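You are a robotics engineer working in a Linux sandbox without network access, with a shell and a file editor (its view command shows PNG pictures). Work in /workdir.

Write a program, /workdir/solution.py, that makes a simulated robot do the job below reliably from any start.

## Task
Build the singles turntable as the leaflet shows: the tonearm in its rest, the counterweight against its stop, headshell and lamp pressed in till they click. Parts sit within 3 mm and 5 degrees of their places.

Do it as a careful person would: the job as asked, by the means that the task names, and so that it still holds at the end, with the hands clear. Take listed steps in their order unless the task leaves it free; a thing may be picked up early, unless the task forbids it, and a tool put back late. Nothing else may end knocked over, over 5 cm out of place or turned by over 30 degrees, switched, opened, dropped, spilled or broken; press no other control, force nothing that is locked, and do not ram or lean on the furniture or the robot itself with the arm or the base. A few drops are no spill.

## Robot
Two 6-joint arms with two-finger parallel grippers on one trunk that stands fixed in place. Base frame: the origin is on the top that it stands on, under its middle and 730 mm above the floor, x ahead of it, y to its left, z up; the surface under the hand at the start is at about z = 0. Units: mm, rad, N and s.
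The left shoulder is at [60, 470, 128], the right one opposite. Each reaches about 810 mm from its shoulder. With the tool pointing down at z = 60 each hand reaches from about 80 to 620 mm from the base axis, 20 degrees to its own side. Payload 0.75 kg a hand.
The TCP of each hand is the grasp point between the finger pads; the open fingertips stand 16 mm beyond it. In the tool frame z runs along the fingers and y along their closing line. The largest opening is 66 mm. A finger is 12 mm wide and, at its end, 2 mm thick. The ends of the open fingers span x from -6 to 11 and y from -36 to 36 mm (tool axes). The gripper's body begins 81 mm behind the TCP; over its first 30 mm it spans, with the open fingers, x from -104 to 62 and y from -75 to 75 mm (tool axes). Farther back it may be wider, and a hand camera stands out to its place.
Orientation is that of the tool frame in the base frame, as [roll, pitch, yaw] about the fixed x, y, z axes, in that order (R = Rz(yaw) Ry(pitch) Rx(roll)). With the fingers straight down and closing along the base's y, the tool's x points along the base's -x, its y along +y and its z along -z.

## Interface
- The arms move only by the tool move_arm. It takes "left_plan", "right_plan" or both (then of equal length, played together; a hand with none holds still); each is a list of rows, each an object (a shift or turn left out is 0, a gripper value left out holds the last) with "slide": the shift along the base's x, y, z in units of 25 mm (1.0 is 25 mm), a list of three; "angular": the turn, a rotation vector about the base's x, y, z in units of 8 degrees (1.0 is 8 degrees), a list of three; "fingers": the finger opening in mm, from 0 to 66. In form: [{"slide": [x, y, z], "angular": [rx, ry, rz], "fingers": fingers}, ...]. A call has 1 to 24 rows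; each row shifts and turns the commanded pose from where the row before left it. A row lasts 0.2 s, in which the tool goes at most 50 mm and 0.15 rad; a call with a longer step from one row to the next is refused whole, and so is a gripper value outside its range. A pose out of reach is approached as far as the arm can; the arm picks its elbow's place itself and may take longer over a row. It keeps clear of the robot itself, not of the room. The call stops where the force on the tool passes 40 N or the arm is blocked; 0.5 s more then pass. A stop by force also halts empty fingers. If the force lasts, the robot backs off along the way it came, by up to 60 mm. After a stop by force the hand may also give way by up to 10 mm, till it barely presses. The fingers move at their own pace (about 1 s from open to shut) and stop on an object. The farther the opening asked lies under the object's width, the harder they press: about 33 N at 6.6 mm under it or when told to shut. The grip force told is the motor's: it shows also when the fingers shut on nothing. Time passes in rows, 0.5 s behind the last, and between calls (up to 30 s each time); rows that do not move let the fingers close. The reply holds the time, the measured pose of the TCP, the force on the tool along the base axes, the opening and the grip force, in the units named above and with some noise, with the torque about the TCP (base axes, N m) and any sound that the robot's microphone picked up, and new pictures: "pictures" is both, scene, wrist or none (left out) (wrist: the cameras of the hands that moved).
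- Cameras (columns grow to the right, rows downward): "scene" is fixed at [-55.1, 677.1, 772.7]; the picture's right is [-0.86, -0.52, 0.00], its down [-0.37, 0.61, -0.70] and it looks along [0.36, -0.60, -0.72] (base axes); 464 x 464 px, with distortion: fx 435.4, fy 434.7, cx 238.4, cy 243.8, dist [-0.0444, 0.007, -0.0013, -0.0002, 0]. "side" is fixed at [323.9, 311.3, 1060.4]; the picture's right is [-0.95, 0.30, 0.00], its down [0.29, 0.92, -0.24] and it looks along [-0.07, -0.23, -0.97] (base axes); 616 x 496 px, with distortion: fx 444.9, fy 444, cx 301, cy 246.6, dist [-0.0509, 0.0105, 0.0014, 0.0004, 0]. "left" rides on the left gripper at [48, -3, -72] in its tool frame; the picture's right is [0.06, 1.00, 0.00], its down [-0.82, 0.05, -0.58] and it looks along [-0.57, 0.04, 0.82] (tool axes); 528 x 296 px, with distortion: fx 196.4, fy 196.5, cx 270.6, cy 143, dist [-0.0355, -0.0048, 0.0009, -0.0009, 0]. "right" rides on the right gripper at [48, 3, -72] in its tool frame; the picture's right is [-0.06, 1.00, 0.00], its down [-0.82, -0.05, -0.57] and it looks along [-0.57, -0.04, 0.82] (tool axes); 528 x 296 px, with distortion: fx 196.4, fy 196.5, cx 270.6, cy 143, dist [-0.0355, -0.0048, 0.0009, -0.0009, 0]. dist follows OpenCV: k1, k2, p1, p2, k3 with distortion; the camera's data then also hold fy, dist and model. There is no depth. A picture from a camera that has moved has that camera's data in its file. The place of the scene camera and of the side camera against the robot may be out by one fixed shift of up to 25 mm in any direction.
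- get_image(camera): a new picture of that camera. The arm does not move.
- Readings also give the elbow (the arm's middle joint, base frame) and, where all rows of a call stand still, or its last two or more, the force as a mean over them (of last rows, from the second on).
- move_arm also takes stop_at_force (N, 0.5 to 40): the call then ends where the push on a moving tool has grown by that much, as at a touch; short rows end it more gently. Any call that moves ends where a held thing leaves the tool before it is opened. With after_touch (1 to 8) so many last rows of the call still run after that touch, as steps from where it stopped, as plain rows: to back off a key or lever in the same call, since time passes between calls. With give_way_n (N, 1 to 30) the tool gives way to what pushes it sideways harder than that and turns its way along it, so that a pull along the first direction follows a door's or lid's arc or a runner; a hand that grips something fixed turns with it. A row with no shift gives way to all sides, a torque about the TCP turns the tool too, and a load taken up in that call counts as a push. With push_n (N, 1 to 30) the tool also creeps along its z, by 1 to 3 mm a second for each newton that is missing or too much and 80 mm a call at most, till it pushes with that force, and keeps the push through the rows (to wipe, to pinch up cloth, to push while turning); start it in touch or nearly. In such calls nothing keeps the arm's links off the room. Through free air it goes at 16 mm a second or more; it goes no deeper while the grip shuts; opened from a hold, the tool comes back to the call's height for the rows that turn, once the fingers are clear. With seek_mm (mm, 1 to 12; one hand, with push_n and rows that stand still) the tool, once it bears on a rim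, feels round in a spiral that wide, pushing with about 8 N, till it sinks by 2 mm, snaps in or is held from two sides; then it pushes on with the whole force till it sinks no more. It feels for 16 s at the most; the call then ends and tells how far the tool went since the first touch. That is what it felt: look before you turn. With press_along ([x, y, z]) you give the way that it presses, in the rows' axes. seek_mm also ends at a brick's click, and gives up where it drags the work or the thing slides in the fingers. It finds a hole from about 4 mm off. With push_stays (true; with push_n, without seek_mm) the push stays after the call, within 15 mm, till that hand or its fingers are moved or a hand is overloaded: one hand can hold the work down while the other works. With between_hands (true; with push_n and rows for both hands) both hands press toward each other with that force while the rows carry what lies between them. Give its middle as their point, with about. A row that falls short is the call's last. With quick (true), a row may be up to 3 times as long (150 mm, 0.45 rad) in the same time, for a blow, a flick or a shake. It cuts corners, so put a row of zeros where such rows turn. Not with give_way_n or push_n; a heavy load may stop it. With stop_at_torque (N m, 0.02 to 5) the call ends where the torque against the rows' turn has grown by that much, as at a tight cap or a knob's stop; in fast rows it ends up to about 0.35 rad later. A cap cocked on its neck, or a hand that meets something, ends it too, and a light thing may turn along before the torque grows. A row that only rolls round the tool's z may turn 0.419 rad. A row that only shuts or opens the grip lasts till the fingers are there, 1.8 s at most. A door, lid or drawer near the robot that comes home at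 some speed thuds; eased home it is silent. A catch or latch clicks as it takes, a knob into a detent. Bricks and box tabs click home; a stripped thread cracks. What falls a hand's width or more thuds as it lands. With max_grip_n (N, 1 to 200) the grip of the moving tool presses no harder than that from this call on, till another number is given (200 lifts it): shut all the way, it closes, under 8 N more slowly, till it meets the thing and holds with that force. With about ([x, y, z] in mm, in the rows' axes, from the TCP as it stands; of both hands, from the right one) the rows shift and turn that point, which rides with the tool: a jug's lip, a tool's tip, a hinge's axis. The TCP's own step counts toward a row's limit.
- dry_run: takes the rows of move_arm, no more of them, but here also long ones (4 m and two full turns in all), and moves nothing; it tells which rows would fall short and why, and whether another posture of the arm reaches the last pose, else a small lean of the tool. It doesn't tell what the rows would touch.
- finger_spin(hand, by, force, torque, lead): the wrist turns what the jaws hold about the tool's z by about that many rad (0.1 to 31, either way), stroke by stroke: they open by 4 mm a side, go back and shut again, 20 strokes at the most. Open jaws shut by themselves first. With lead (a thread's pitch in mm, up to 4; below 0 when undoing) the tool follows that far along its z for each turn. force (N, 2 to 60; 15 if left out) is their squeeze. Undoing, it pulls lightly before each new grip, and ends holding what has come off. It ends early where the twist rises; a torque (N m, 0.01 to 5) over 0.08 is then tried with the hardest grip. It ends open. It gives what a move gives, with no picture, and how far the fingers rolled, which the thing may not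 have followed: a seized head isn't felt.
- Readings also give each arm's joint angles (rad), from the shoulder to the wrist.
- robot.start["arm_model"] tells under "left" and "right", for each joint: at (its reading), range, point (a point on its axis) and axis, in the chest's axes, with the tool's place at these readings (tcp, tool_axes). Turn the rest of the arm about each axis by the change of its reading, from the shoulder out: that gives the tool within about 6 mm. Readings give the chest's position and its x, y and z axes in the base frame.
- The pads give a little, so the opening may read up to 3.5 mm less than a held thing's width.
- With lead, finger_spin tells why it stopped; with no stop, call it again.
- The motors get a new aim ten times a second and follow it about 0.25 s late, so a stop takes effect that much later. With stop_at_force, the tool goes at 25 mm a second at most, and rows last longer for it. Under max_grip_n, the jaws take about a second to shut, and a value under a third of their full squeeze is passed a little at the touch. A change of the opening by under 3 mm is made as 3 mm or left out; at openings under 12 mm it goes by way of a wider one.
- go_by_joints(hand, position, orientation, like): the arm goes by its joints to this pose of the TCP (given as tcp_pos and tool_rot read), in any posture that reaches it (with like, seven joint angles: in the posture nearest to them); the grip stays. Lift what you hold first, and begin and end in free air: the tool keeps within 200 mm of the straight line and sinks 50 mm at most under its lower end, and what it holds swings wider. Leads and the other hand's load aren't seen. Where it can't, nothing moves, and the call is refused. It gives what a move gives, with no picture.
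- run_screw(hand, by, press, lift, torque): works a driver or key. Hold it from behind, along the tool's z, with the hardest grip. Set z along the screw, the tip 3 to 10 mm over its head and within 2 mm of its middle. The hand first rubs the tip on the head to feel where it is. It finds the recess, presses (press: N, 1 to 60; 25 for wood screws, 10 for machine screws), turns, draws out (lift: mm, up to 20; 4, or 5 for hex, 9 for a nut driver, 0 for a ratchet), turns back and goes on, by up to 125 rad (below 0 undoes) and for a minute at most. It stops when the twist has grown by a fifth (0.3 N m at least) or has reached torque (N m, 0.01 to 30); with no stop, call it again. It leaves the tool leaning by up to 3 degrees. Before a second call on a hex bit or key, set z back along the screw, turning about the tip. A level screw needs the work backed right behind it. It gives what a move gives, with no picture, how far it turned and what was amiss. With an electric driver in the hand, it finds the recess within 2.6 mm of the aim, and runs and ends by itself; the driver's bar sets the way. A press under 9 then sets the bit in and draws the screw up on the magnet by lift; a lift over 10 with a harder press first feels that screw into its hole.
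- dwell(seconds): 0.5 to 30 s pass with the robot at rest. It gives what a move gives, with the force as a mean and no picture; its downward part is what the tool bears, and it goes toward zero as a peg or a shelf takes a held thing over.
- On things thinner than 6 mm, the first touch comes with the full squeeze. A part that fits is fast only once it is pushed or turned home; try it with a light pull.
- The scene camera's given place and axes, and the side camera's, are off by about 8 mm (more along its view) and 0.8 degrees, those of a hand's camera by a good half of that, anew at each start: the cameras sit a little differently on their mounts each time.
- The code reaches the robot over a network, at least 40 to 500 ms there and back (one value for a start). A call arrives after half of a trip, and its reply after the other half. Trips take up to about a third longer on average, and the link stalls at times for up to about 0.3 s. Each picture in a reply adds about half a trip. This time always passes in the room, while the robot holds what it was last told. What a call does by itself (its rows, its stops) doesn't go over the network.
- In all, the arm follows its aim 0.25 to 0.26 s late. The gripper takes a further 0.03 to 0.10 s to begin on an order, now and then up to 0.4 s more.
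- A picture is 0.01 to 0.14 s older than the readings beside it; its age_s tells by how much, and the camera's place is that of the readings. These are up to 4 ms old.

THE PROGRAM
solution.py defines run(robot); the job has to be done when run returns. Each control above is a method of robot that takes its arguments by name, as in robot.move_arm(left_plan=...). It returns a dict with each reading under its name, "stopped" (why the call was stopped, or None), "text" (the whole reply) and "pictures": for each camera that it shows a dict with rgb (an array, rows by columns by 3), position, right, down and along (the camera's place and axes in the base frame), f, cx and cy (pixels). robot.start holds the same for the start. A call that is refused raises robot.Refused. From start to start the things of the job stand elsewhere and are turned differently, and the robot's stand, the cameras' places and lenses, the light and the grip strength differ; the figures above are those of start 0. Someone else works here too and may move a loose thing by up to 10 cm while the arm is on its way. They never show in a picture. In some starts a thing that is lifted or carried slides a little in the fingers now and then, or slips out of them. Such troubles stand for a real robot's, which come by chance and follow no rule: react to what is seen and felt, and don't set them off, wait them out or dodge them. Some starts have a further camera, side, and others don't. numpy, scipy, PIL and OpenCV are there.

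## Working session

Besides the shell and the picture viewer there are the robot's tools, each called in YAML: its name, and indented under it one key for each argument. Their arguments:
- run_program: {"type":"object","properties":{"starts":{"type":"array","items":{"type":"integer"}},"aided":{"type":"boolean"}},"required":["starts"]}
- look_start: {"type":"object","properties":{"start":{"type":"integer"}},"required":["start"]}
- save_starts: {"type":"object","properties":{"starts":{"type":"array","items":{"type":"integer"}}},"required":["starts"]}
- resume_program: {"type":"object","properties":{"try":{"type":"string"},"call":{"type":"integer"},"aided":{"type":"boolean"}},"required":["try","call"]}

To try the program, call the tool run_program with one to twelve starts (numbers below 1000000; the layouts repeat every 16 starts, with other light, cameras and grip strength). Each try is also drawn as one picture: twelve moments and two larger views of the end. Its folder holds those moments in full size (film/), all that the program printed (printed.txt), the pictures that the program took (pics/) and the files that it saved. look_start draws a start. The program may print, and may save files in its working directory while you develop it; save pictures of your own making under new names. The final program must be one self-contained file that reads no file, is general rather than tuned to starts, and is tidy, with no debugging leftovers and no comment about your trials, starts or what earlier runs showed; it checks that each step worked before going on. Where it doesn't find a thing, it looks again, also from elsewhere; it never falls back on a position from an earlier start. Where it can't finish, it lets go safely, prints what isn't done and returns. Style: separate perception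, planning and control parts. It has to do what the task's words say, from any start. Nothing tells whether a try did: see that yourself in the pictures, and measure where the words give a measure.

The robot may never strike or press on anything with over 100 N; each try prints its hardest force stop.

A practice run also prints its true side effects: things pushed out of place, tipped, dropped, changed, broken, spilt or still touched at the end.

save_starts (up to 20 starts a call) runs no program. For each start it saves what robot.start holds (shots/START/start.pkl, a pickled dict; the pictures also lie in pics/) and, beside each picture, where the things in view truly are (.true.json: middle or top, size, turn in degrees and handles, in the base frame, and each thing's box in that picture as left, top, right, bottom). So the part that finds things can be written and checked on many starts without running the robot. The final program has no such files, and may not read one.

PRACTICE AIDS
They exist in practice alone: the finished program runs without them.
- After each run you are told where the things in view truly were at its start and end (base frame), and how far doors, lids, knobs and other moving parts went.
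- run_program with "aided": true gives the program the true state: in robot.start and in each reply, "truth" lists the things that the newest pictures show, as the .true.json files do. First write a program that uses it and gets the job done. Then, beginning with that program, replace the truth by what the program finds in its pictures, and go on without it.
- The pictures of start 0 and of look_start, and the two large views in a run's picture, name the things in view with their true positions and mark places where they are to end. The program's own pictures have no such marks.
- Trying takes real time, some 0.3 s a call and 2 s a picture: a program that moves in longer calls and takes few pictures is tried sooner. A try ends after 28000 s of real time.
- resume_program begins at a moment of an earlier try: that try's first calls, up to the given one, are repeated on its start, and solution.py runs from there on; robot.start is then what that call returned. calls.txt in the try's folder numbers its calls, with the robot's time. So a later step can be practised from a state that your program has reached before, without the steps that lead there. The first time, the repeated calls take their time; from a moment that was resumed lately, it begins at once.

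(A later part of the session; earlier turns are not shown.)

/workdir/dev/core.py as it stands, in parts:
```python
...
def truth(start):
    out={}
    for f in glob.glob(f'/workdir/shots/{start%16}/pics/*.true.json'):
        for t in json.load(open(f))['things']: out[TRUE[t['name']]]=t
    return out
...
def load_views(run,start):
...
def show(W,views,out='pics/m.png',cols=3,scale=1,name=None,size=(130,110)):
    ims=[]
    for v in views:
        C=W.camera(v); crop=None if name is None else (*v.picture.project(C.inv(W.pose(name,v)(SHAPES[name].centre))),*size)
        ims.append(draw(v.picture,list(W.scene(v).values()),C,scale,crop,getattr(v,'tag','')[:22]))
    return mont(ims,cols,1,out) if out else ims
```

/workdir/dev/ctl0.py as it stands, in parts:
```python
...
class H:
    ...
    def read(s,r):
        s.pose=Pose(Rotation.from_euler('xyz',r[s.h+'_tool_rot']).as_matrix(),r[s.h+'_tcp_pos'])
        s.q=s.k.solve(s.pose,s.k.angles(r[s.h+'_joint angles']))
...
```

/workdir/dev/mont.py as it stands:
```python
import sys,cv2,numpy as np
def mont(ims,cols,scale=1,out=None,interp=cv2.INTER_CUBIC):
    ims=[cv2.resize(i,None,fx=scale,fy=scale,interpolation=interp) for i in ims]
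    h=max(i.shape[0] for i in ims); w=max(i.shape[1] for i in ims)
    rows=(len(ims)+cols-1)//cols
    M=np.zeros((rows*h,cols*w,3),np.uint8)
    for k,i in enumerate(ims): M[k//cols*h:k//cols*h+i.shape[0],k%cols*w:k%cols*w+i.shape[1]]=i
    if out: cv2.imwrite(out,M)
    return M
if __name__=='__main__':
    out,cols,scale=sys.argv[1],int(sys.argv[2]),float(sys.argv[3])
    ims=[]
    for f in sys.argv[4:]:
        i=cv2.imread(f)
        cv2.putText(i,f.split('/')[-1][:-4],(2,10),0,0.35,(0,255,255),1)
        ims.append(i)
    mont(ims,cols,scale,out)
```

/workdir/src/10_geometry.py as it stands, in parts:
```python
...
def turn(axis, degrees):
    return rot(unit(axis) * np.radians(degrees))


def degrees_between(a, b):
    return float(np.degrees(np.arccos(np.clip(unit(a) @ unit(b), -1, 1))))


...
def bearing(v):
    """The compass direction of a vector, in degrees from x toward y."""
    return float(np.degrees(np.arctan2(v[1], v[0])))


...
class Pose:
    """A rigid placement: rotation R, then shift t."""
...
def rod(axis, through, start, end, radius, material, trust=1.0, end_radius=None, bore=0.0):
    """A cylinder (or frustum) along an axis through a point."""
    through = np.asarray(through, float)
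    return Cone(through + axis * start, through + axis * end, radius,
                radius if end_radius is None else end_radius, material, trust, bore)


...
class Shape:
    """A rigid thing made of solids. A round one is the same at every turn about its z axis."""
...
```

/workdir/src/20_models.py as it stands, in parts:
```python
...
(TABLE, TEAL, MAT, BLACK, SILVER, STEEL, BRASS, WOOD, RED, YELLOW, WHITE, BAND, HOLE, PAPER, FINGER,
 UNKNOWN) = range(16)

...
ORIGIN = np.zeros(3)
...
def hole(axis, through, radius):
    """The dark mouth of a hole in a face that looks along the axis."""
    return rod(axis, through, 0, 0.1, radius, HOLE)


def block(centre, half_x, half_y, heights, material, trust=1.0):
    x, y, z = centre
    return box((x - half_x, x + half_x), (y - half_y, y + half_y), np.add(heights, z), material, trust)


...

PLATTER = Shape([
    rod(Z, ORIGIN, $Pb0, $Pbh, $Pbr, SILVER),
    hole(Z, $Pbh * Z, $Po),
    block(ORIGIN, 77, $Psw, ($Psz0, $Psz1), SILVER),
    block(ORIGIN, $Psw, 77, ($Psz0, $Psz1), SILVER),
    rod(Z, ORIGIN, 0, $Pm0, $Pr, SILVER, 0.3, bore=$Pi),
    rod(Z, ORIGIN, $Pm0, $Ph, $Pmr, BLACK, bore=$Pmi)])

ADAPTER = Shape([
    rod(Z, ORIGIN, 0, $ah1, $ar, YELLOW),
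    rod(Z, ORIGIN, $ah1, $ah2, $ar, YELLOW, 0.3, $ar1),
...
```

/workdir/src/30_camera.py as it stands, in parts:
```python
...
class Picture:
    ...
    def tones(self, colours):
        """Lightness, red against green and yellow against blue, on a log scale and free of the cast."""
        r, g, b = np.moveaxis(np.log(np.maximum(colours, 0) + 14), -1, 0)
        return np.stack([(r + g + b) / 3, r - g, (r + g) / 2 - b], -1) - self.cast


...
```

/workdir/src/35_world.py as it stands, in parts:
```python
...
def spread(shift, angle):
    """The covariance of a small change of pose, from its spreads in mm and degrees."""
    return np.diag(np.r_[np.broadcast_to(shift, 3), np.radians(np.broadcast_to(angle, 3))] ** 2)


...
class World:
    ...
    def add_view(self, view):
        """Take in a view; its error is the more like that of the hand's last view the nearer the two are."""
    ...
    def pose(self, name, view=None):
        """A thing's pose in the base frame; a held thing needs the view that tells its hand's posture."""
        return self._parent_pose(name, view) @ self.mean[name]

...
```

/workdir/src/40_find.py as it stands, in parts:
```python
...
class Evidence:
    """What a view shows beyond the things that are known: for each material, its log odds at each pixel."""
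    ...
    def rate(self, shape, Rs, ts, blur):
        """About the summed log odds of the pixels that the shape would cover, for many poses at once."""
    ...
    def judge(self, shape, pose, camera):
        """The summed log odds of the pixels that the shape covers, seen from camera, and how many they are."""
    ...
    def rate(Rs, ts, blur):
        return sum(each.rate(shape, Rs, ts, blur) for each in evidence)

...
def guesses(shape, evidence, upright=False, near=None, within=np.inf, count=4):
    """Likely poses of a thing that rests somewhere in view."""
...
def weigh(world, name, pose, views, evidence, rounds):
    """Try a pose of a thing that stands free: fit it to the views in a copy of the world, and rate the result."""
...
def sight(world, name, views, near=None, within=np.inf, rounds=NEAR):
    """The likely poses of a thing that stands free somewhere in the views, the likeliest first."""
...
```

```bash
cd /workdir && cat src/35_world.py src/40_find.py
```

```text
HANDS = ("left", "right")

# Rounds of a fit: each is a search width and the falling tolerances with which edges are matched, in pixels.
NEAR = ((9, (4, 2.5, 1.8)), (5, (1.8, 1.3)), (4, (1, 0.8, 0.8)))
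FAR = ((36, (20, 14, 10)), (20, (9, 6, 4))) + NEAR


def spread(shift, angle):
    """The covariance of a small change of pose, from its spreads in mm and degrees."""
    return np.diag(np.r_[np.broadcast_to(shift, 3), np.radians(np.broadcast_to(angle, 3))] ** 2)


def turned(covariance, R):
    both = np.kron(np.eye(2), R)
    return both @ covariance @ both.T


@dataclass
class Posture:
    """What an arm's motors read."""
    angles: np.ndarray
    gap: float


@dataclass(eq=False)
class View:
    """A hand camera's picture with the postures that both arms had."""
    hand: str
    picture: Picture
    postures: dict


class World:
    """A joint estimate of where the things are and of how the arms and their cameras differ from the readings.

    Each entry of mean is a Pose or a vector and has its rows in one covariance. A thing's pose is kept in the
    frame of its parent: the base (None), the plinth or a hand. Each view has an entry for the error of its own.
    """

    WANDER = spread(0.9, 0.25)

    def __init__(self, linkages, mounts):
        self.linkages = linkages
        self.mean, self.sizes, self.parent, self.views = {}, {}, {}, []
        self.covariance = np.zeros((0, 0))
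        for hand in HANDS:
            offsets, sags = np.radians([1.2, 1.2, 1.5, 3, 2, 2]), np.full(6, 0.008)
            self._add((hand, "joints"), np.zeros(12), np.diag(np.r_[offsets, sags] ** 2))
            self._add((hand, "tool"), Pose(), spread(2.0, 0.4))
            self._add((hand, "mount"), mounts[hand], spread(4.0, 0.4))

    # ---- bookkeeping

    def copy(self):
        other = copy.copy(self)
        for name in ("mean", "sizes", "parent", "views", "covariance"):
            setattr(other, name, getattr(self, name).copy())
        return other

    def _rows(self, key):
        start = sum(itertools.islice(self.sizes.values(), list(self.sizes).index(key)))
        return slice(start, start + self.sizes[key])

    def _add(self, key, value, covariance):
        self.mean[key], self.sizes[key] = value, len(covariance)
        self.covariance = block_diag(self.covariance, covariance)

    def _drop(self, key):
        rows = self._rows(key)
        self.covariance = np.delete(np.delete(self.covariance, rows, 0), rows, 1)
        del self.mean[key], self.sizes[key]

    def doubt(self, key, covariance):
        self.covariance[self._rows(key), self._rows(key)] += covariance

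    def uncertainty(self, name):
        """The spread of a thing's place in its parent's frame, in mm."""
        return float(np.sqrt(np.trace(self.covariance[self._rows(name), self._rows(name)][:3, :3])))

    def put(self, name, pose, covariance, parent=None):
        self.forget(name)
        self._add(name, pose, covariance)
        self.parent[name] = parent

    def forget(self, name):
        if name in self.parent:
            self._drop(name)
            del self.parent[name]

    def add_view(self, view):
        """Take in a view; its error is the more like that of the hand's last view the nearer the two are."""
        last, share = self._last_view(view.hand, view.postures[view.hand].angles)
        self._add(view, np.zeros(6), (1 - share ** 2) * self.WANDER)
        if last:
            old, new = self._rows(last), self._rows(view)
            self.mean[view] = share * self.mean[last]
            self.covariance[new] += share * self.covariance[old]
            self.covariance[:, new] += share * self.covariance[:, old]
        self.views.append(view)
        for name in self.parent:
            self.doubt(name, spread(0.04, 0.01))

    def drop_views(self):
        """Let go of all views but each hand's last."""
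        last = {view.hand: view for view in self.views}.values()
        for view in self.views:
            if view not in last:
                self._drop(view)
        self.views = list(last)

    # ---- the arms

    def _last_view(self, hand, angles):
        for view in reversed(self.views):
            if view.hand == hand:
                linkage = self.linkages[hand]
                step = linkage.pose(angles).step_to(linkage.pose(view.postures[hand].angles))
                return view, 0.97 * np.exp(-np.linalg.norm(step * [1, 1, 1, 250, 250, 250]) / 200)
        return None, 0.0

    def _joint_errors(self, hand, angles):
        """How the offsets and the sags of the joints enter their true angles."""
        return np.hstack([np.eye(6), np.diag(self.linkages[hand].jacobian(angles)[2] / 300)])

    def tool(self, hand, angles, view=None):
        """The tool's true pose at these readings."""
        last, share = (view, 1.0) if view else self._last_view(hand, angles)
        true = angles + self._joint_errors(hand, angles) @ self.mean[hand, "joints"]
        pose = self.linkages[hand].pose(true) @ self.mean[hand, "tool"]
        return pose.nudged(share * self.mean[last]) if last else pose

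    def angles_for(self, hand, pose, like=None):
        """The readings at which the tool truly has this pose, or None out of reach."""
        linkage = self.linkages[hand]
        true = linkage.solve(pose @ self.mean[hand, "tool"].inv, like)
        if true is None:
            return None
        angles = true - self._joint_errors(hand, true) @ self.mean[hand, "joints"]
        for _ in range(2):
            slopes = linkage.jacobian(true) / [[200], [200], [200], [1], [1], [1]]
            miss = self.tool(hand, angles).step_to(pose) / [200, 200, 200, 1, 1, 1]
            angles = angles + np.linalg.solve(slopes.T @ slopes + 1e-4 * np.eye(6), slopes.T @ miss)
        return angles

    def view_tool(self, view, hand=None):
        hand = hand or view.hand
        return self.tool(hand, view.postures[hand].angles, view if hand == view.hand else None)

    def camera(self, view):
        return self.view_tool(view) @ self.mean[view.hand, "mount"]

    def arm_solids(self, hand, angles):
        """The links and the foot of an arm, in the base frame."""
        points = self.linkages[hand].chain(angles)[0]
        shoulder, elbow, wrist = points[0], points[2], points[3]
        foot = [rod(Z, shoulder * [1, 1, 0], *size, UNKNOWN, 0) for size in FOOT]
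        return foot + [Cone(shoulder, elbow, 60, 60, UNKNOWN, 0), Cone(elbow, wrist, 45, 40, UNKNOWN, 0)]

    # ---- the things

    def _parent_pose(self, name, view):
        parent = self.parent[name]
        return Pose() if parent is None else self.view_tool(view, parent) if parent in HANDS else self.mean[parent]

    def pose(self, name, view=None):
        """A thing's pose in the base frame; a held thing needs the view that tells its hand's posture."""
        return self._parent_pose(name, view) @ self.mean[name]

    def standing(self, without=()):
        """The things that no hand holds, by name, as (shape, pose)."""
        return {name: (SHAPES[name], self.pose(name)) for name, parent in self.parent.items()
                if parent not in HANDS and name not in without}

    def scene(self, view, without=()):
        """All that a view may show, by name, as (solids, pose); its own fingers are named -1 and 1."""
        things = {name: (SHAPES[name].solids, self.pose(name, view)) for name in self.parent if name not in without}
        things["mast"] = MAST.solids, Pose()
        for hand, posture in view.postures.items():
            tool = self.view_tool(view, hand)
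            things[hand] = self.arm_solids(hand, posture.angles), Pose()
            if hand != view.hand:
                things["other hand"] = GRIPPER.solids + SPAN.solids, tool
                continue
            for side, finger in zip((-1, 1), FINGERS):
                things[side] = finger.solids, tool @ Pose(t=side * posture.gap / 2 * Y)
        return things

    # ---- fitting to pictures

    def _linearise(self, view, names, search):
        """The edges of the named things in a view, and how they move in it with each entry of the estimate."""
        scene, camera, tool = self.scene(view), self.camera(view), self.view_tool(view)
        order, things = list(scene), list(scene.values())
        measure_cast(view.picture, things, camera)
        edges = Edges(view.picture, things, camera, [order.index(name) for name in names if name in scene], search)
        if not len(edges.owner):
            return None
        slopes = edges.slopes(camera)

        def effect(origin, axes=np.eye(3)):
            return np.c_[slopes @ axes, np.cross(edges.world - origin, slopes) @ axes]

        hand, angles = view.hand, view.postures[view.hand].angles
        jacobian = np.zeros((len(slopes), len(self.covariance)))
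        jacobian[:, self._rows((hand, "mount"))] = -effect(camera.t, tool.R)
        outside = np.zeros(len(slopes), bool)
        edges.names = np.array(order, object)[edges.owner]
        for name in set(edges.names) - {-1, 1}:
            own, parent = edges.names == name, self.parent[name]
            jacobian[own, self._rows(name)] = effect(scene[name][1].t, self._parent_pose(name, view).R)[own]
            if parent in self.parent:
                jacobian[own, self._rows(parent)] = effect(self.mean[parent].t)[own]
            outside |= own & (parent != hand)
        by_joints = self.linkages[hand].jacobian(angles) @ self._joint_errors(hand, angles)
        jacobian[outside, self._rows(view)] = -effect(tool.t)[outside]
        jacobian[outside, self._rows((hand, "tool"))] = -effect(tool.t, tool.R)[outside]
        jacobian[outside, self._rows((hand, "joints"))] = -effect(tool.t)[outside] @ by_joints
        _, solid, count = np.unique(edges.owner * 100 + edges.solid, return_inverse=True, return_counts=True)
        edges.weight = edges.trust / (1 + count[solid] / 40)
        return edges, jacobian

    def fit(self, views, names, rounds=NEAR):
        """Bring the estimate into line with the edges of the named things in the views.

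        Returns for each thing the share of its edges that the pictures bear out, and how many were in view.
        """
        prior = np.linalg.inv(self.covariance)
        total = np.zeros(len(prior))
        for search, blurs in rounds:
            seen = [pair for pair in (self._linearise(view, names, search) for view in views) if pair]
            step = np.zeros(len(prior))
            for blur in blurs:
                information, pull = prior.copy(), -prior @ total
                for edges, jacobian in seen:
                    offset, sure = edges.assign(jacobian @ step, blur)
                    weighted = jacobian * (0.6 * sure * edges.weight / blur ** 2)[:, None]
                    information += weighted.T @ jacobian
                    pull += weighted.T @ offset
                step = np.linalg.solve(information, pull)
            total += step
            for key, value in self.mean.items():
                change = step[self._rows(key)]
                self.mean[key] = value.nudged(change) if isinstance(value, Pose) else value + change
        self.covariance = np.linalg.inv(information)
        self.covariance = (self.covariance + self.covariance.T) / 2
        found, count = dict.fromkeys(names, 0.0), dict.fromkeys(names, 0.0)
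        for edges, jacobian in seen:
            sure = edges.assign(jacobian @ step, 0.9)[1]
            for name in names:
                own = edges.names == name
                found[name] += edges.trust[own] @ sure[own]
                count[name] += edges.trust[own].sum()
        return {name: Support(found[name] / max(count[name], 1e-6), count[name]) for name in names}


@dataclass
class Support:
    share: float
    count: float
RANDOM = np.random.default_rng(1)
WORK_AREA = np.array([[-40, -640], [760, 640]])
UPRIGHT = ("plinth", "board", "leaflet")


class Evidence:
    """What a view shows beyond the things that are known: for each material, its log odds at each pixel."""

    def __init__(self, world, view, without=()):
        self.picture, self.camera = view.picture, world.camera(view)
        things = list(world.scene(view, without).values())
        measure_cast(self.picture, things, self.camera)
        shape = self.picture.rgb.shape[:2]
        rays = self.picture.all_rays @ self.camera.R.T
        hits = cast(things, self.camera.t, rays)
        places = self.camera.t + rays * hits.distance[:, None]
        within = np.all((places[:, :2] > WORK_AREA[0]) & (places[:, :2] < WORK_AREA[1]), 1)
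        material = np.where(within, hits.material, UNKNOWN).reshape(shape).astype(np.uint8)
        self.rays, self.places = rays.reshape(*shape, 3), places.reshape(*shape, 3)
        self.depth = cv2.erode(hits.distance.reshape(shape).astype(np.float32), np.ones((3, 3)))
        self.tones = self.picture.tones(self.picture.smooth)
        near = np.ones((5, 5), np.uint8)
        murky = (cv2.dilate(material, near) != cv2.erode(material, near)) | (material >= PAPER)
        chances = np.array([np.exp(likeness(self.tones, m) + TONE_PEAK[m]) for m in range(UNKNOWN + 1)])
        otherwise = np.exp(self._expected(material)) + 0.04 * chances.sum(0)
        self.odds = np.log(chances / otherwise + 0.1).astype(np.float32)
        self.odds[:, murky] = np.minimum(self.odds[:, murky], 0)

    def _expected(self, material):
        """The log likelihood of each pixel if it shows what is known; large surfaces are held to their own shade."""
        broad = likeness(self.tones, material)
        expected = broad + TONE_PEAK[material]
        for surface in (TABLE, WOOD, TEAL, MAT):
            own = material == surface
            weights = own * np.exp(broad / 3)
            for _ in range(2):
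                sums = cv2.boxFilter(np.dstack([self.tones * weights[..., None], weights]), -1, (31, 31))
                shade = (sums[..., :3] + 0.02 * TONE_MEAN[surface]) / (sums[..., 3:] + 0.02)
                miss = (self.tones - shade) @ TONE_WHITENING[surface].T
                miss[..., 0] *= np.where(miss[..., 0] < 0, 0.7, 2.0)
                local = -4 * np.log1p((miss ** 2).sum(-1) / 5)
                weights = own * np.exp((broad + local) / 3)
            expected[own] = local[own] + TONE_PEAK[surface]
        return expected

    def rate(self, shape, Rs, ts, blur):
        """About the summed log odds of the pixels that the shape would cover, for many poses at once."""
        score = np.zeros(len(ts))
        centres = self.camera.inv(ts + Rs @ shape.centre)
        margin = -shape.reach * self.picture.focal[0] / np.maximum(centres[:, 2:], 30)
        shown = np.flatnonzero((centres[:, 2] > 30) & self.picture.holds(self.picture.project(centres), margin))
        if not len(shown):
            return score
        spots, seen = shape.spots
        Rs, ts = (self.camera.R.T @ Rs[shown]).astype(np.float32), self.camera.inv(ts[shown]).astype(np.float32)
        points = spots[:, :3].astype(np.float32) @ Rs.transpose(0, 2, 1) + ts[:, None]
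        eyes = -np.einsum("nij,ni->nj", Rs, ts)
        distance = np.linalg.norm(points, axis=-1)
        facing = (eyes @ spots[:, 3:6].T - (spots[:, :3] * spots[:, 3:6]).sum(1)).clip(0)
        area = spots[0, 7] * facing * self.picture.focal[0] ** 2 / np.maximum(points[..., 2], 30) ** 3
        area *= seen[((eyes - shape.centre) @ shape.SIDES.T).argmax(1)] & (points[..., 2] > 30)
        pixels = self.picture.project(points).astype(np.float32)
        area *= cv2.remap(self.depth, pixels, None, cv2.INTER_NEAREST) > distance - 8
        for material in np.unique(spots[:, 6]).astype(int):
            own = spots[:, 6] == material
            odds = cv2.GaussianBlur(self.odds[material], (0, 0), blur)
            values = cv2.remap(odds, np.ascontiguousarray(pixels[:, own]), None, cv2.INTER_LINEAR)
            score[shown] += (values * area[:, own]).sum(1)
        return score

    def judge(self, shape, pose, camera):
        """The summed log odds of the pixels that the shape covers, seen from camera, and how many they are."""
        pose = self.camera @ camera.inv @ pose
        offset = pose(shape.centre) - self.camera.t
        near = self.rays @ offset > np.sqrt(max(offset @ offset - shape.reach ** 2, 0))
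        hits = cast([(shape.solids, pose)], self.camera.t, self.rays[near].astype(float))
        shown = (hits.owner == 0) & (hits.distance < self.depth[near] + 4) & (hits.material != UNKNOWN)
        odds = self.odds[:, near][hits.material[shown], shown]
        return np.array([odds.sum(), len(odds)], float)

    def propose(self, shape, Rs):
        """For each rotation a place that lays a spot of the shape on a likely pixel, about as if it rested there."""
        spots = shape.spots[0]
        picked = spots[RANDOM.integers(len(spots), size=len(Rs))]
        ts = np.full((len(Rs), 3), np.nan)
        lowest = (Rs[:, 2] @ spots[:, :3].T).min(1)
        for material in np.unique(picked[:, 6]).astype(int):
            own = np.flatnonzero(picked[:, 6] == material)
            chance = cv2.GaussianBlur(self.odds[material], (0, 0), 1.2).clip(0).ravel().astype(float) ** 2
            if chance.sum() > 1:
                pixels = RANDOM.choice(len(chance), len(own), p=chance / chance.sum())
                rays, behind = self.rays.reshape(-1, 3)[pixels], self.places.reshape(-1, 3)[pixels]
                offsets = np.einsum("nij,nj->ni", Rs[own], picked[own, :3])
                floor = np.where(RANDOM.random(len(own)) < 0.6, behind[:, 2], RANDOM.choice([0, 16, DECK], len(own)))
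                way = (floor + offsets[:, 2] - lowest[own] - self.camera.t[2]) / np.minimum(rays[:, 2], -0.1)
                ts[own] = self.camera.t + rays * way[:, None] - offsets
        return ts


def random_rotations(count, upright):
    """Any heading; unless upright, half of them lie on one of the thing's six sides and half are anyhow."""
    yaws = Rotation.from_rotvec(RANDOM.uniform(0, 2 * np.pi, (count, 1)) * Z).as_matrix()
    if upright:
        return yaws
    sides = np.array([swing(side, Z) for side in (Z, Z, -Z, X, -X, Y, -Y)])
    anyhow = Rotation.from_quat(RANDOM.normal(size=(count, 4))).as_matrix()
    return np.where(RANDOM.random((count, 1, 1)) < 0.5, yaws @ sides[RANDOM.integers(7, size=count)], anyhow)


def distinct(shape, Rs, ts, scores, count, apart):
    """The indices of the best poses that differ from each other by so many mm at the thing's ends."""
    probes = shape.centre + shape.reach * (np.array([Z, -Z]) if shape.is_round else np.array([X, -X, Y]))
    marks = (probes @ Rs.transpose(0, 2, 1) + ts[:, None]).reshape(len(ts), -1) / np.sqrt(len(probes))
    left, chosen = np.argsort(-scores), []
    while len(left) and len(chosen) < count:
        chosen.append(left[0])
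        left = left[np.linalg.norm(marks[left] - marks[left[0]], axis=1) > apart]
    return np.array(chosen)


def climb(shape, evidence, Rs, ts, upright=False, count=4):
    """From many guesses, the few poses at which the shape explains the evidence best, the best first."""
    def rate(Rs, ts, blur):
        return sum(each.rate(shape, Rs, ts, blur) for each in evidence)

    freedom = np.array([1, 1, 0, 0, 0, 1] if upright else [1] * 6)
    size = np.sqrt(shape.reach / 30)
    scores = rate(Rs, ts, 2.0)
    for keep, children, stride, blur in ((80, 16, 5, 2), (50, 24, 3.5, 1.5), (30, 30, 2.5, 1), (20, 40, 1.6, 1),
                                         (12, 50, 1.1, 0.7), (10, 50, 0.7, 0.7)):
        best = distinct(shape, Rs, ts, scores, keep, 6 * size)
        Rs, ts = np.repeat(Rs[best], children, 0), np.repeat(ts[best], children, 0)
        steps = RANDOM.normal(size=(len(ts), 6)) * freedom * stride * size * RANDOM.uniform(0.3, 1.2, (len(ts), 1))
        steps[::children] = 0
        centres = ts + Rs @ shape.centre + steps[:, :3]
        Rs = Rotation.from_rotvec(1.6 * steps[:, 3:] / shape.reach).as_matrix() @ Rs
        ts = centres - Rs @ shape.centre
        scores = rate(Rs, ts, blur)
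        best = np.arange(0, len(ts), children) + scores.reshape(-1, children).argmax(1)
        Rs, ts, scores = Rs[best], ts[best], scores[best]
    return [Pose(Rs[i], ts[i]) for i in distinct(shape, Rs, ts, scores, count, 10 * size)]


def guesses(shape, evidence, upright=False, near=None, within=np.inf, count=4):
    """Likely poses of a thing that rests somewhere in view."""
    Rs = random_rotations(len(evidence) * (12000 // len(evidence)), upright)
    ts = np.vstack([each.propose(shape, share) for each, share in zip(evidence, np.split(Rs, len(evidence)))])
    if upright:
        ts[:, 2] *= 0
    centres = (ts + Rs @ shape.centre)[:, :2]
    good = np.all((centres > WORK_AREA[0]) & (centres < WORK_AREA[1]), 1)
    if near is not None:
        good &= np.linalg.norm(centres - near[:2], axis=1) < within
    good = np.flatnonzero(good)
    good = RANDOM.permutation(good)[:4000]
    return climb(shape, evidence, Rs[good], ts[good], upright, count) if len(good) else []


@dataclass
class Sighting:
    """A pose of a thing, with the estimate that holds it and how well the views bear it out."""
    world: World
    support: Support
    odds: float
    pixels: float
    merit: float

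    @property
    def sound(self):
        return self.support.share > 0.4 and self.odds > 0.4 * self.pixels > 0


def weigh(world, name, pose, views, evidence, rounds):
    """Try a pose of a thing that stands free: fit it to the views in a copy of the world, and rate the result."""
    world, shape = world.copy(), SHAPES[name]
    world.put(name, pose, spread((15, 15, 0.05), (0.02, 0.02, 5)) if name in UPRIGHT else spread(4, 12))
    support = world.fit(views, [name], rounds)[name]
    pose = world.mean[name]
    odds, pixels = sum(each.judge(shape, pose, world.camera(view)) for each, view in zip(evidence, views))
    gap = min([height_over_table(shape, pose)]
              + [gap_between((shape, pose), other) for other in world.standing([name]).values()])
    merit = odds / 25 + support.count * (support.share - 0.4) - min(max(abs(gap) - 1, 0) ** 2, 40)
    return Sighting(world, support, odds, pixels, merit)


def flipped(name, pose):
    middle = Pose(t=BULK[name] * Z)
    return pose @ middle @ Pose(turn(X, 180)) @ middle.inv


def sight(world, name, views, near=None, within=np.inf, rounds=NEAR):
    """The likely poses of a thing that stands free somewhere in the views, the likeliest first."""
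    evidence = [Evidence(world, view, [name]) for view in views]
    shape = STOCKED_BOARD if name == "board" else SHAPES[name]
    poses = guesses(shape, evidence, name in UPRIGHT, near, within)
    if name in world.parent:
        poses.append(world.pose(name))
    found = [weigh(world, name, pose, views, evidence, rounds) for pose in poses]
    for _ in range(2 if found and name in BULK else 0):
        best = max(found, key=lambda each: each.merit).world.pose(name)
        level = Pose(swing(best.R[:, 2], np.sign(best.R[2, 2]) * Z))
        middle = Pose(t=best(BULK[name] * Z))
        for pose in (flipped(name, best), middle @ level @ middle.inv @ best):
            found.append(weigh(world, name, pose, views, evidence, rounds))
    return sorted(found, key=lambda each: -each.merit)
```

```bash
cd /workdir && cat dev/core.py dev/t6.py dev/ctl0.py dev/build.py && ls runs
```

```text
import pickle,glob,sys,os,json,time
sys.path.insert(0,'/workdir/dev')
import build
from mont import mont
for _f,_t in build.parts(): exec(compile(_t,_f,'exec'))
np.set_printoptions(precision=2,suppress=True,linewidth=200)
def toolpose(r,h): return Pose(Rotation.from_euler('xyz',r[h+'_tool_rot']).as_matrix(),r[h+'_tcp_pos'])
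TRUE={'spoked platter':'platter','spindle hub':'hub','tonearm':'tonearm','centre adapter':'adapter','counterweight':'weight','headshell':'headshell','stylus lamp':'lamp','turntable plinth':'plinth','parts board':'board','turntable leaflet':'leaflet'}
def truth(start):
    out={}
    for f in glob.glob(f'/workdir/shots/{start%16}/pics/*.true.json'):
        for t in json.load(open(f))['things']: out[TRUE[t['name']]]=t
    return out
def draw(pic,things,cam,scale=2,crop=None,label=''):
    e=Edges(pic,things,cam,range(len(things)),3,2.5)
    im=cv2.resize(pic.rgb[:,:,::-1].astype(np.uint8),None,fx=scale,fy=scale,interpolation=cv2.INTER_CUBIC)
    for i,u in enumerate(e.pixel):
        cv2.circle(im,tuple(np.round((u+.5)*scale-.5).astype(int)),1 if scale>1.9 else 0,(255,0,255) if e.sides[i,0]!=e.sides[i,1] else (255,120,0),-1)
    if crop is not None:
        x,y,w,h=crop; x=int(np.clip(x-w/2,0,pic.size[0]-w)*scale); y=int(np.clip(y-h/2,0,pic.size[1]-h)*scale); im=im[y:y+int(h*scale),x:x+int(w*scale)].copy()
    cv2.putText(im,label,(2,12),0,0.45,(0,255,255))
    return im
def load_views(run,start):
    st=pickle.load(open(f'shots/{start%16}/start.pkl','rb')); L=pickle.load(open(f'runs/{run}/log.pkl','rb'))
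    K={h:Linkage(st['arm_model'][h],Pose(np.array(st['chest axes']).T,st['chest position'])) for h in HANDS}
    V=[]; M={h:[] for h in HANDS}
    for tag,r in L:
        for h in HANDS:
            if h in r['pictures']:
                pic=Picture(r['pictures'][h]); M[h].append(toolpose(r,h).inv@pic.told)
                v=View(h,pic,{g:Posture(K[g].solve(toolpose(r,g),K[g].angles(r[g+'_joint angles'])),r[g+'_finger_gap']) for g in HANDS}); v.tag=tag; V.append(v)
    return World(K,{h:(M[h][0] if M[h] else Pose()) for h in HANDS}),V
def show(W,views,out='pics/m.png',cols=3,scale=1,name=None,size=(130,110)):
    ims=[]
    for v in views:
        C=W.camera(v); crop=None if name is None else (*v.picture.project(C.inv(W.pose(name,v)(SHAPES[name].centre))),*size)
        ims.append(draw(v.picture,list(W.scene(v).values()),C,scale,crop,getattr(v,'tag','')[:22]))
    return mont(ims,cols,1,out) if out else ims
exec(open('dev/core.py').read())
for s in map(int,sys.argv[1:]):
    W,V=load_views(f'008_start{s}',s); S=[v for v in V if v.tag=='survey']; T=truth(s); t0=time.time()
    def rep(n,F,k=3):
        def one(f):
            p=f.world.pose(n); c=p(SHAPES[n].centre); d=c-T[n]['centre'] if n in T else c
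            return f"[{np.linalg.norm(d[:2] if n in UPRIGHT else d):.1f} a{bearing(p.R[:,0])-(T[n]['yaw']+90 if n in T else 0) if n not in BULK else degrees_between(p.R[:,2],Z)-T[n]['tilt']:.0f} m{f.merit:.0f} s{f.support.share:.2f} o{f.odds/max(f.pixels,1):.1f}]"
        G=F[:1]
        for f in F[1:]:
            if all(np.linalg.norm(g.world.pose(n).t-f.world.pose(n).t)>12 or (n not in BULK and degrees_between(g.world.pose(n).R[:,0],f.world.pose(n).R[:,0])>20) for g in G): G.append(f)
        print(s,'%3.0fs'%(time.time()-t0),n[:7].ljust(7),' '.join(one(f) for f in G[:k]),flush=True)
    for v in S: W.add_view(v)
    W.fit(S,[-1,1],FAR[1:])
    for n in('plinth','board','leaflet'):
        F=sight(W,n,S,rounds=FAR); W=F[0].world
        if os.environ.get('V'): rep(n,F)
        else: rep(n,F,2)
        if n=='board':
            for m,c in CRADLES.items(): W.put(m,W.pose('board')@c,spread(2,2))
            W.fit(S,list(CRADLES))
    for n in('platter','hub','adapter','lamp'):
        F=sight(W,n,S); W=F[0].world; rep(n,F,2)
    for n,tag in(('hub','spindle hub'),('adapter','centre adapter'),('lamp','stylus lamp')):
        C=[v for v in V if v.tag=='close '+tag]
        for v in C: W.add_view(v); W.fit([v],[m for m in W.parent if m!=n]+[-1,1])
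        F=sight(W,n,C,W.pose(n)(SHAPES[n].centre),50); W=F[0].world; rep(n,F)
import pickle
class H:
    def __init__(s,robot,h,log):
        st=robot.start; s.r=robot; s.h=h; s.log=log
        s.k=Linkage(st['arm_model'][h],Pose(np.array(st['chest axes']).T,st['chest position'])); s.slack=np.zeros(6); s.read(st)
    def read(s,r):
        s.pose=Pose(Rotation.from_euler('xyz',r[s.h+'_tool_rot']).as_matrix(),r[s.h+'_tcp_pos'])
        s.q=s.k.solve(s.pose,s.k.angles(r[s.h+'_joint angles']))
    def w(s,q):
        p=s.k.chain(q)[0]; r=np.hypot(*(p[3]-p[0])[:2])
        return np.array([.0025,.006+.025*r/1000,.004,.004,.0025,.003])
    def go(s,pose,tag='',fingers=None,pictures='none'):
        q1=s.k.solve(pose); n=1
        while True:
            qs=[s.q+(q1-s.q)*t for t in np.linspace(0,1,n+1)]; P=[s.k.pose(q) for q in qs]
            st=np.array([a.step_to(b) for a,b in zip(P,P[1:])])
            if np.linalg.norm(st[:,:3],axis=1).max()<33 and np.linalg.norm(st[:,3:],axis=1).max()<.11: break
            n+=1
        q0=s.q; s0=s.slack; w=s.w(q1); sl=np.where(np.abs(q1-q0)>.0012,np.sign(q1-q0)*w,s0)
        P=[s.k.pose(q0+s0)]+[s.k.pose(q+sl) for q in qs[1:]]
        rows=[{'slide':list(d[:3]/25),'angular':list(np.degrees(d[3:])/8)} for d in(a.step_to(b) for a,b in zip(P,P[1:]))]
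        if fingers is not None: rows[0]['fingers']=fingers; rows+=[{}]*max(0,4-len(rows))
        while rows:
            a,rows=rows[:24],rows[24:]
            r=s.r.move_arm(**{s.h+'_plan':a},pictures=pictures if not rows else 'none')
        s.read(r); s.slack=np.clip(q1+sl-s.q,-w,w)
        r['ctl']=(s.h,q0,s0,q1,sl,s.q,s.pose.step_to(pose)); s.log.append((tag,r))
        if r['stopped']: print(tag,r['stopped'])
def aim(h,t): return turn(Z,h)@turn(Y,180-t)
"""python dev/build.py [extra files]: concatenates src/ into solution.py"""
import glob,json,re,sys
NAMES='table teal mat black silver steel brass wood red yellow white band hole paper finger unknown'.split()
def fill(text,dims=None,digits=1):
    d=dims or json.load(open('/workdir/dev/dims.json')); T=json.load(open('/workdir/dev/tones.json'))
    text=text.replace('$TONES',''.join(('    ('+', '.join('%.3f'%v for v in t).replace('-0.000','0.000')+'),').ljust(80)+'# '+n+'\n' for t,n in zip(T,NAMES)))
    return re.sub(r'\$(\w+)',lambda m:'%g'%round(d[m[1]],digits) if digits==1 else repr(float(d[m[1]])),text)
def parts(): return [(f,fill(open(f).read()) if 'models' in f else open(f).read()) for f in sorted(glob.glob('/workdir/src/*.py'))]
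if __name__=='__main__':
    P=[t.strip('\n') for f,t in parts()]+[open(f).read() for f in sys.argv[1:]]
    open('/workdir/solution.py','w').write(P[0]+'\n\n'+'\n\n\n'.join(P[1:]).rstrip('\n')+'\n')
002_start1
003_start0
004_start1
005_start1
006_start1
006_start2
006_start3
006_start4
006_start5
006_start6
007_start1
008_start10
008_start14
008_start15
008_start2
008_start3
008_start4
008_start7
008_start9
009_start4
010_start4
```

View /workdir/start0/pics/000_scene.png

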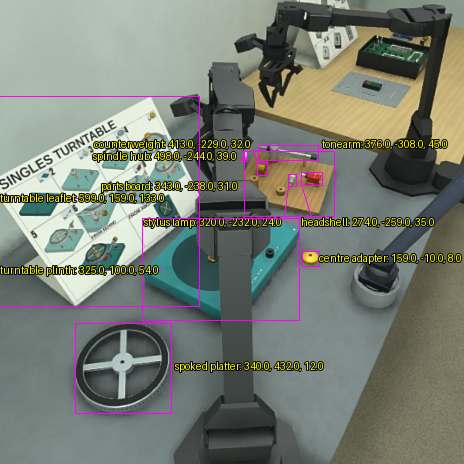

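```bash
cd /workdir && cat > dev/t7.py <<'EOF'
exec(open('dev/core.py').read())
for s in map(int,sys.argv[1:]):
    W,V=load_views(f'008_start{s}',s); S=[v for v in V if v.tag=='survey']; T=truth(s); t0=time.time()
    for v in S: W.add_view(v)
    W.fit(S,[-1,1],FAR[1:])
    for n in('plinth','board','leaflet'):
        F=sight(W,n,S,rounds=FAR); W=F[0].world
        if n=='board':
            for m,c in CRADLES.items(): W.put(m,W.pose('board')@c,spread(2,2))
            W.fit(S,list(CRADLES))
    pickle.dump((W.mean.keys() and None,),open('/tmp/x','wb'))
    n='platter'; t=T[n]; P=Pose(turn(Z,t['yaw']),np.r_[t['centre'][:2],0])
    E=[Evidence(W,v,[n]) for v in S]
    for dy in (0,15,30,45,60,75):
        P2=Pose(turn(Z,t['yaw']+dy),P.t)
        print(dy,[int(e.rate(PLATTER,P2.R[None],P2.t[None],2)[0]) for e in E],[e.judge(PLATTER,P2,e.camera).astype(int).tolist() for e in E[4:6]])
    G=guesses(PLATTER,E,False); print([(g.t.round(),round(degrees_between(g.R[:,2],Z))) for g in G],P.t)
    G=guesses(PLATTER,E,True); print([(g.t.round(),round(bearing(g.R[:,0]))) for g in G],P.t,t['yaw'])
    f=weigh(W,n,G[0],S,E,FAR[1:]); print(f.support,f.odds,f.pixels,f.merit)
    ims=show(f.world,S[4:6],None)
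    for e in E[4:6]:
        ims+= [np.dstack([np.clip(128+40*e.odds[m],0,255).astype(np.uint8) for m in (SILVER,BLACK,SILVER)])]
    mont(ims,2,1,'pics/m.png')
EOF
export OMP_NUM_THREADS=1 OPENBLAS_NUM_THREADS=1; python dev/t7.py 3
```

```text
0 [-227, -737, -958, -966, -3954, -3507, 0, 0] [[-2455, 4177], [-2058, 3866]]
15 [-254, -711, -919, -913, -3872, -3465, 0, 0] [[-2364, 4192], [-1974, 3881]]
30 [-280, -700, -844, -886, -2546, -2093, 0, 0] [[-1422, 4225], [-903, 3806]]
45 [-280, -683, -847, -897, -785, 282, 0, 0] [[466, 4243], [1273, 3799]]
60 [-309, -706, -936, -956, -2195, -1970, 0, 0] [[-1182, 4242], [-959, 3813]]
75 [-242, -641, -823, -931, -3730, -3641, 0, 0] [[-2355, 4218], [-1912, 3840]]
[(array([247., 416., 103.]), 113), (array([258., 428.,  92.]), 120), (array([190., 414.,  78.]), 126), (array([218., 417.,  92.]), 118)] [247. 395.   0.]
[(array([363.,  56.,   0.]), 135), (array([357., 154.,   0.]), 15), (array([326., 148.,   0.]), 139), (array([367., 102.,   0.]), 90)] [247. 395.   0.] -104.0
Support(share=0.0, count=0.0) 0.0 0.0 -40.0
```

View /workdir/pics/m.png

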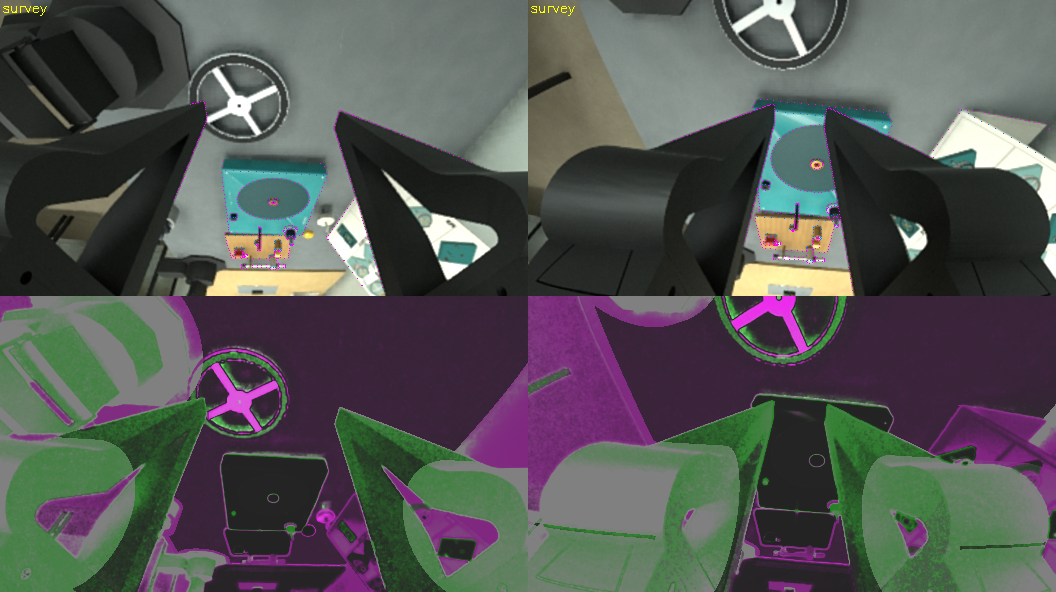

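```bash
cd /workdir && cat > dev/v7.py <<'EOF'
exec(open('dev/core.py').read())
ims=[]
for s in (3,7):
    W,V=load_views(f'008_start{s}',s)
    print([v.tag for v in V])
    for v in [v for v in V if 'platter' in v.tag][:2]: ims.append(v.picture.rgb[:,:,::-1].astype(np.uint8))
mont(ims,2,1,'pics/m.png')
EOF
python dev/v7.py
```

```text
['survey', 'survey', 'survey', 'survey', 'survey', 'survey', 'survey', 'survey', 'close spoked platter', 'close spoked platter', 'close spindle hub', 'close spindle hub', 'close centre adapter', 'close centre adapter', 'close stylus lamp', 'close stylus lamp']
['survey', 'survey', 'survey', 'survey', 'survey', 'survey', 'survey', 'survey', 'close spoked platter', 'close spoked platter', 'close spindle hub', 'close spindle hub', 'close centre adapter', 'close centre adapter', 'close stylus lamp', 'close stylus lamp']
```

View /workdir/pics/m.png

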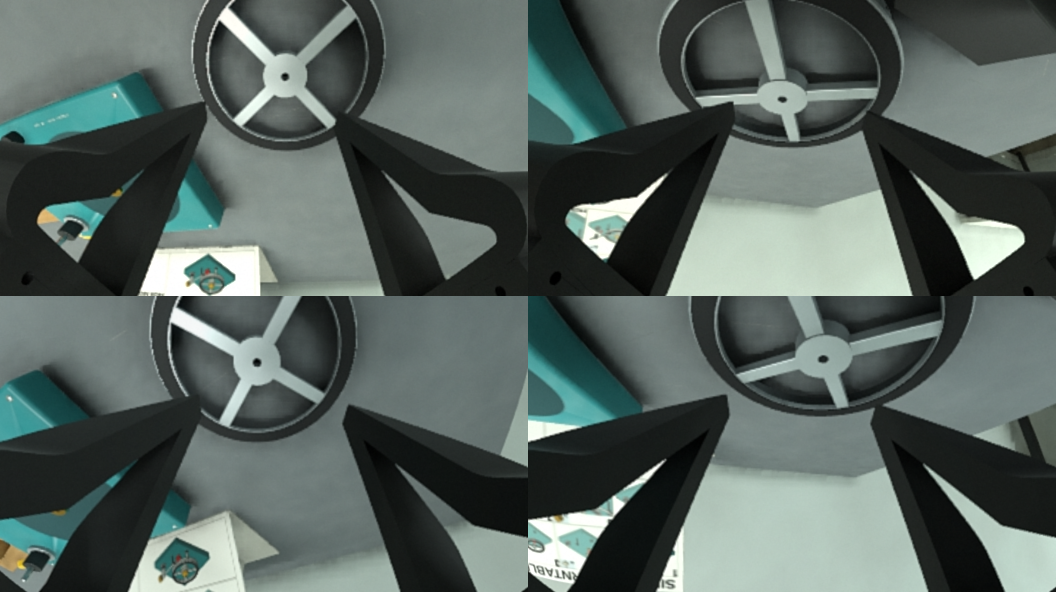

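```bash
cd /workdir && cat dev/tones.json | tr -d ' \n' | sed 's/\],/\]\n/g' | python -c "
import sys,json
for l in sys.stdin: print([round(float(x),3) for x in l.strip().strip('[]').split(',')])" ; cat dev/tones.py; grep -n "PAPER" src/*.py
```

```text
[4.705, -0.082, -0.085, 0.166, 0.001, 0.017, -0.0, 0.004, 0.017]
[4.56, -0.687, -0.397, 0.386, 0.072, 0.116, 0.031, 0.061, 0.018]
[4.374, -0.373, -0.246, 0.152, 0.035, 0.059, 0.018, 0.029, 0.018]
[3.847, -0.122, -0.097, 0.32, 0.058, 0.104, 0.025, 0.058, 0.027]
[4.808, -0.08, -0.074, 0.396, 0.007, 0.044, 0.0, 0.04, 0.032]
[4.769, -0.069, -0.013, 0.327, 0.022, 0.064, 0.005, 0.072, 0.043]
[4.366, 0.209, 1.011, 0.393, -0.096, 0.079, -0.274, 0.139, 0.166]
[4.774, 0.168, 0.391, 0.19, -0.005, 0.023, -0.018, 0.042, 0.043]
[4.534, 0.775, 0.451, 0.433, -0.145, 0.151, -0.166, 0.072, 0.052]
[4.682, 0.168, 1.236, 0.237, -0.014, 0.021, -0.1, 0.105, 0.185]
[5.175, -0.023, 0.028, 0.237, 0.001, 0.019, -0.012, 0.008, 0.022]
[5.166, -0.007, 0.121, 0.217, -0.001, 0.023, -0.027, 0.005, 0.036]
[3.41, 0.243, 0.639, 0.324, -0.037, 0.104, -0.015, 0.229, 0.165]
[5.155, -0.055, -0.023, 0.283, 0.05, 0.069, 0.023, 0.038, 0.021]
[3.535, -0.062, -0.029, 0.262, -0.008, 0.044, -0.009, 0.036, 0.036]
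[4.736, 0.0, 0.0, 1.0, 0.0, 0.5, 0.0, 0.0, 0.5]
exec(open('dev/core.py').read())
BAD=eval(os.environ.get('BAD','{}'))
rows=[]
for f in sorted(glob.glob('dev/gt/*.pkl')):
    W,_=pickle.load(open(f,'rb')); s=int(f.split('start')[1][:-4])
    for vi,v in enumerate(W.views[::1 if len(W.views)<25 else 3]):
        sc=W.scene(v); C=W.camera(v); th=list(sc.values()); names=list(sc); p=v.picture; measure_cast(p,th,C)
        rays=p.all_rays@C.R.T; h=cast(th,C.t,rays); del p.all_rays; P=C.t+rays*h.distance[:,None]
        m=np.where(np.all((P[:,:2]>WORK_AREA[0])&(P[:,:2]<WORK_AREA[1]),1),h.material,UNKNOWN)
        for n in BAD.get(s,()): m[h.owner==names.index(n)]=UNKNOWN
        m=m.reshape(296,528).astype(np.uint8); k=np.ones((3,3),np.uint8); good=((cv2.dilate(m,k)==cv2.erode(m,k))&(m!=UNKNOWN)).ravel()&(h.distance<520)
        t=p.tones(p.smooth).reshape(-1,3); m=m.ravel()
        own=np.array([list(SHAPES).index(n) if n in SHAPES else -1 for n in names]+[-1])[h.owner]
        for mm in range(15):
          for o in np.unique(own[good&(m==mm)]):
            i=np.flatnonzero(good&(m==mm)&(own==o)); i=RANDOM.permutation(i)[:300]
            rows.append(np.c_[np.tile([s,vi,mm,o],(len(i),1)),t[i],h.normal[i,2],np.tile(p.cast,(len(i),1))])
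R=np.vstack(rows); np.save('/tmp/tones.npy',R)
T=json.load(open('dev/tones.json'))
for mm in range(15):
    x=R[R[:,2]==mm,4:7]; mu=np.median(x,0); C=np.cov(x.T)
    for _ in range(30):
        w=(4+3)/(4+np.einsum('ni,ij,nj->n',x-mu,np.linalg.inv(C),x-mu)); mu=w@x/w.sum(); C=((x-mu).T*w)@(x-mu)/len(x)+np.diag([.03,.006,.006])**2
    C=C*1.3+np.diag([.1,.01,.012])**2; L=np.linalg.cholesky(C); T[mm]=list(mu)+list(L[np.tril_indices(3)])
    print(build.NAMES[mm].ljust(7),len(x),np.array2string(np.array(T[mm]),precision=3))
if len(sys.argv)>1: json.dump(T,open('dev/tones.json','w'))
src/20_models.py:5:(TABLE, TEAL, MAT, BLACK, SILVER, STEEL, BRASS, WOOD, RED, YELLOW, WHITE, BAND, HOLE, PAPER, FINGER,
src/20_models.py:62:    Hull([(x + back, y, z) for x, z in (($Lx0, 0), ($Lx1, $Lh)) for y in (-$Lw, $Lw) for back in (0, 2)], PAPER, 0.3),
src/20_models.py:63:    *(Hull([(x, y + side, z) for x, z in (($Wx0, 0), ($Wx1, 0), ($Wx2, $Wh)) for side in (-1, 1)], PAPER, 0.3)
src/40_find.py:23:        murky = (cv2.dilate(material, near) != cv2.erode(material, near)) | (material >= PAPER)
```

```bash
cd /workdir && python - <<'EOF'
import json,re
T=json.load(open('dev/tones.json')); T.insert(12,[4.4,-0.085,-0.08,0.38,0.007,0.035,0,0.02,0.028]); json.dump(T,open('dev/tones.json','w'))
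s=open('dev/build.py').read().replace('white band hole','white band dull hole'); open('dev/build.py','w').write(s)
s=open('dev/tones.py').read().replace('range(15)','range(16)'); open('dev/tones.py','w').write(s)
s=open('src/20_models.py').read()
s=s.replace("WHITE, BAND, HOLE, PAPER, FINGER,\n UNKNOWN) = range(16)","WHITE, BAND, DULL, HOLE, PAPER, FINGER,\n UNKNOWN) = range(17)")
old=s[s.index("PLATTER = Shape(["):s.index("ADAPTER = Shape([")]
new='''PLATTER = Shape([
    rod(Z, ORIGIN, $Pb0, $Pbh - 0.2, $Pbr, DULL, 0),
    rod(Z, ORIGIN, $Pbh - 0.2, $Pbh, $Pbr, SILVER),
    hole(Z, $Pbh * Z, $Po),
    *(block(ORIGIN, *half, heights, material, trust) for half in ((73, $Psw), ($Psw, 73))
      for heights, material, trust in ((($Psz0, $Psz1 - 0.2), DULL, 0), (($Psz1 - 0.2, $Psz1), SILVER, 1))),
    rod(Z, ORIGIN, 0, $Ph - 0.2, 87, DULL, 0, bore=71.5),
    rod(Z, ORIGIN, $Ph - 0.2, $Ph, $Pmr, BLACK, bore=$Pmi)])

'''
s=s.replace(old,new); open('src/20_models.py','w').write(s)
EOF
export OMP_NUM_THREADS=1 OPENBLAS_NUM_THREADS=1; sed -i "s/P=Pose(turn(Z,t\['yaw'\])/P=Pose(turn(Z,t['yaw'])/; s/for dy in (0,15,30,45,60,75)/for dy in (0,45)/" dev/t7.py; python dev/t7.py 3 & python dev/t7.py 7; wait
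```

```text
0 [-213, -466, -546, -616, -3640, -2900, 0, 0] [[-2244, 4629], [-1945, 4279]]
45 [-271, -415, -508, -598, -838, -652, 0, 0] [[851, 4691], [1322, 4211]]
[(array([248., 390.,  16.]), 158), (array([215., 450., 108.]), 118), (array([257., 419.,  98.]), 118), (array([213., 443.,  95.]), 123)] [247. 395.   0.]
[(array([295., 107.,   0.]), -143), (array([308.,  85.,   0.]), 133), (array([318.,  59.,   0.]), -37), (array([310., 116.,   0.]), 132)] [247. 395.   0.] -104.0
Support(share=0.0, count=0.0) 0.0 0.0 -40.0
0 [-782, -868, -1090, -1207, -3656, -5039, 0, 0] [[-2705, 4317], [-3454, 6321]]
45 [-902, -1000, -1206, -1248, -908, 1105, 0, 0] [[-189, 4372], [2023, 6465]]
[(array([243., 396.,  25.]), 165), (array([196., 442.,  14.]), 161), (array([231., 389., -28.]), 18), (array([241., 389.,  20.]), 173)] [240. 385.   0.]
[(array([236.,  79.,   0.]), -68), (array([276.,  -1.,   0.]), 66), (array([238.,  17.,   0.]), -19), (array([254.,  58.,   0.]), 53)] [240. 385.   0.] 81.0
Support(share=np.float64(0.8433592262796266), count=np.float64(0.6)) 0.0 0.0 -39.73398446423222
```

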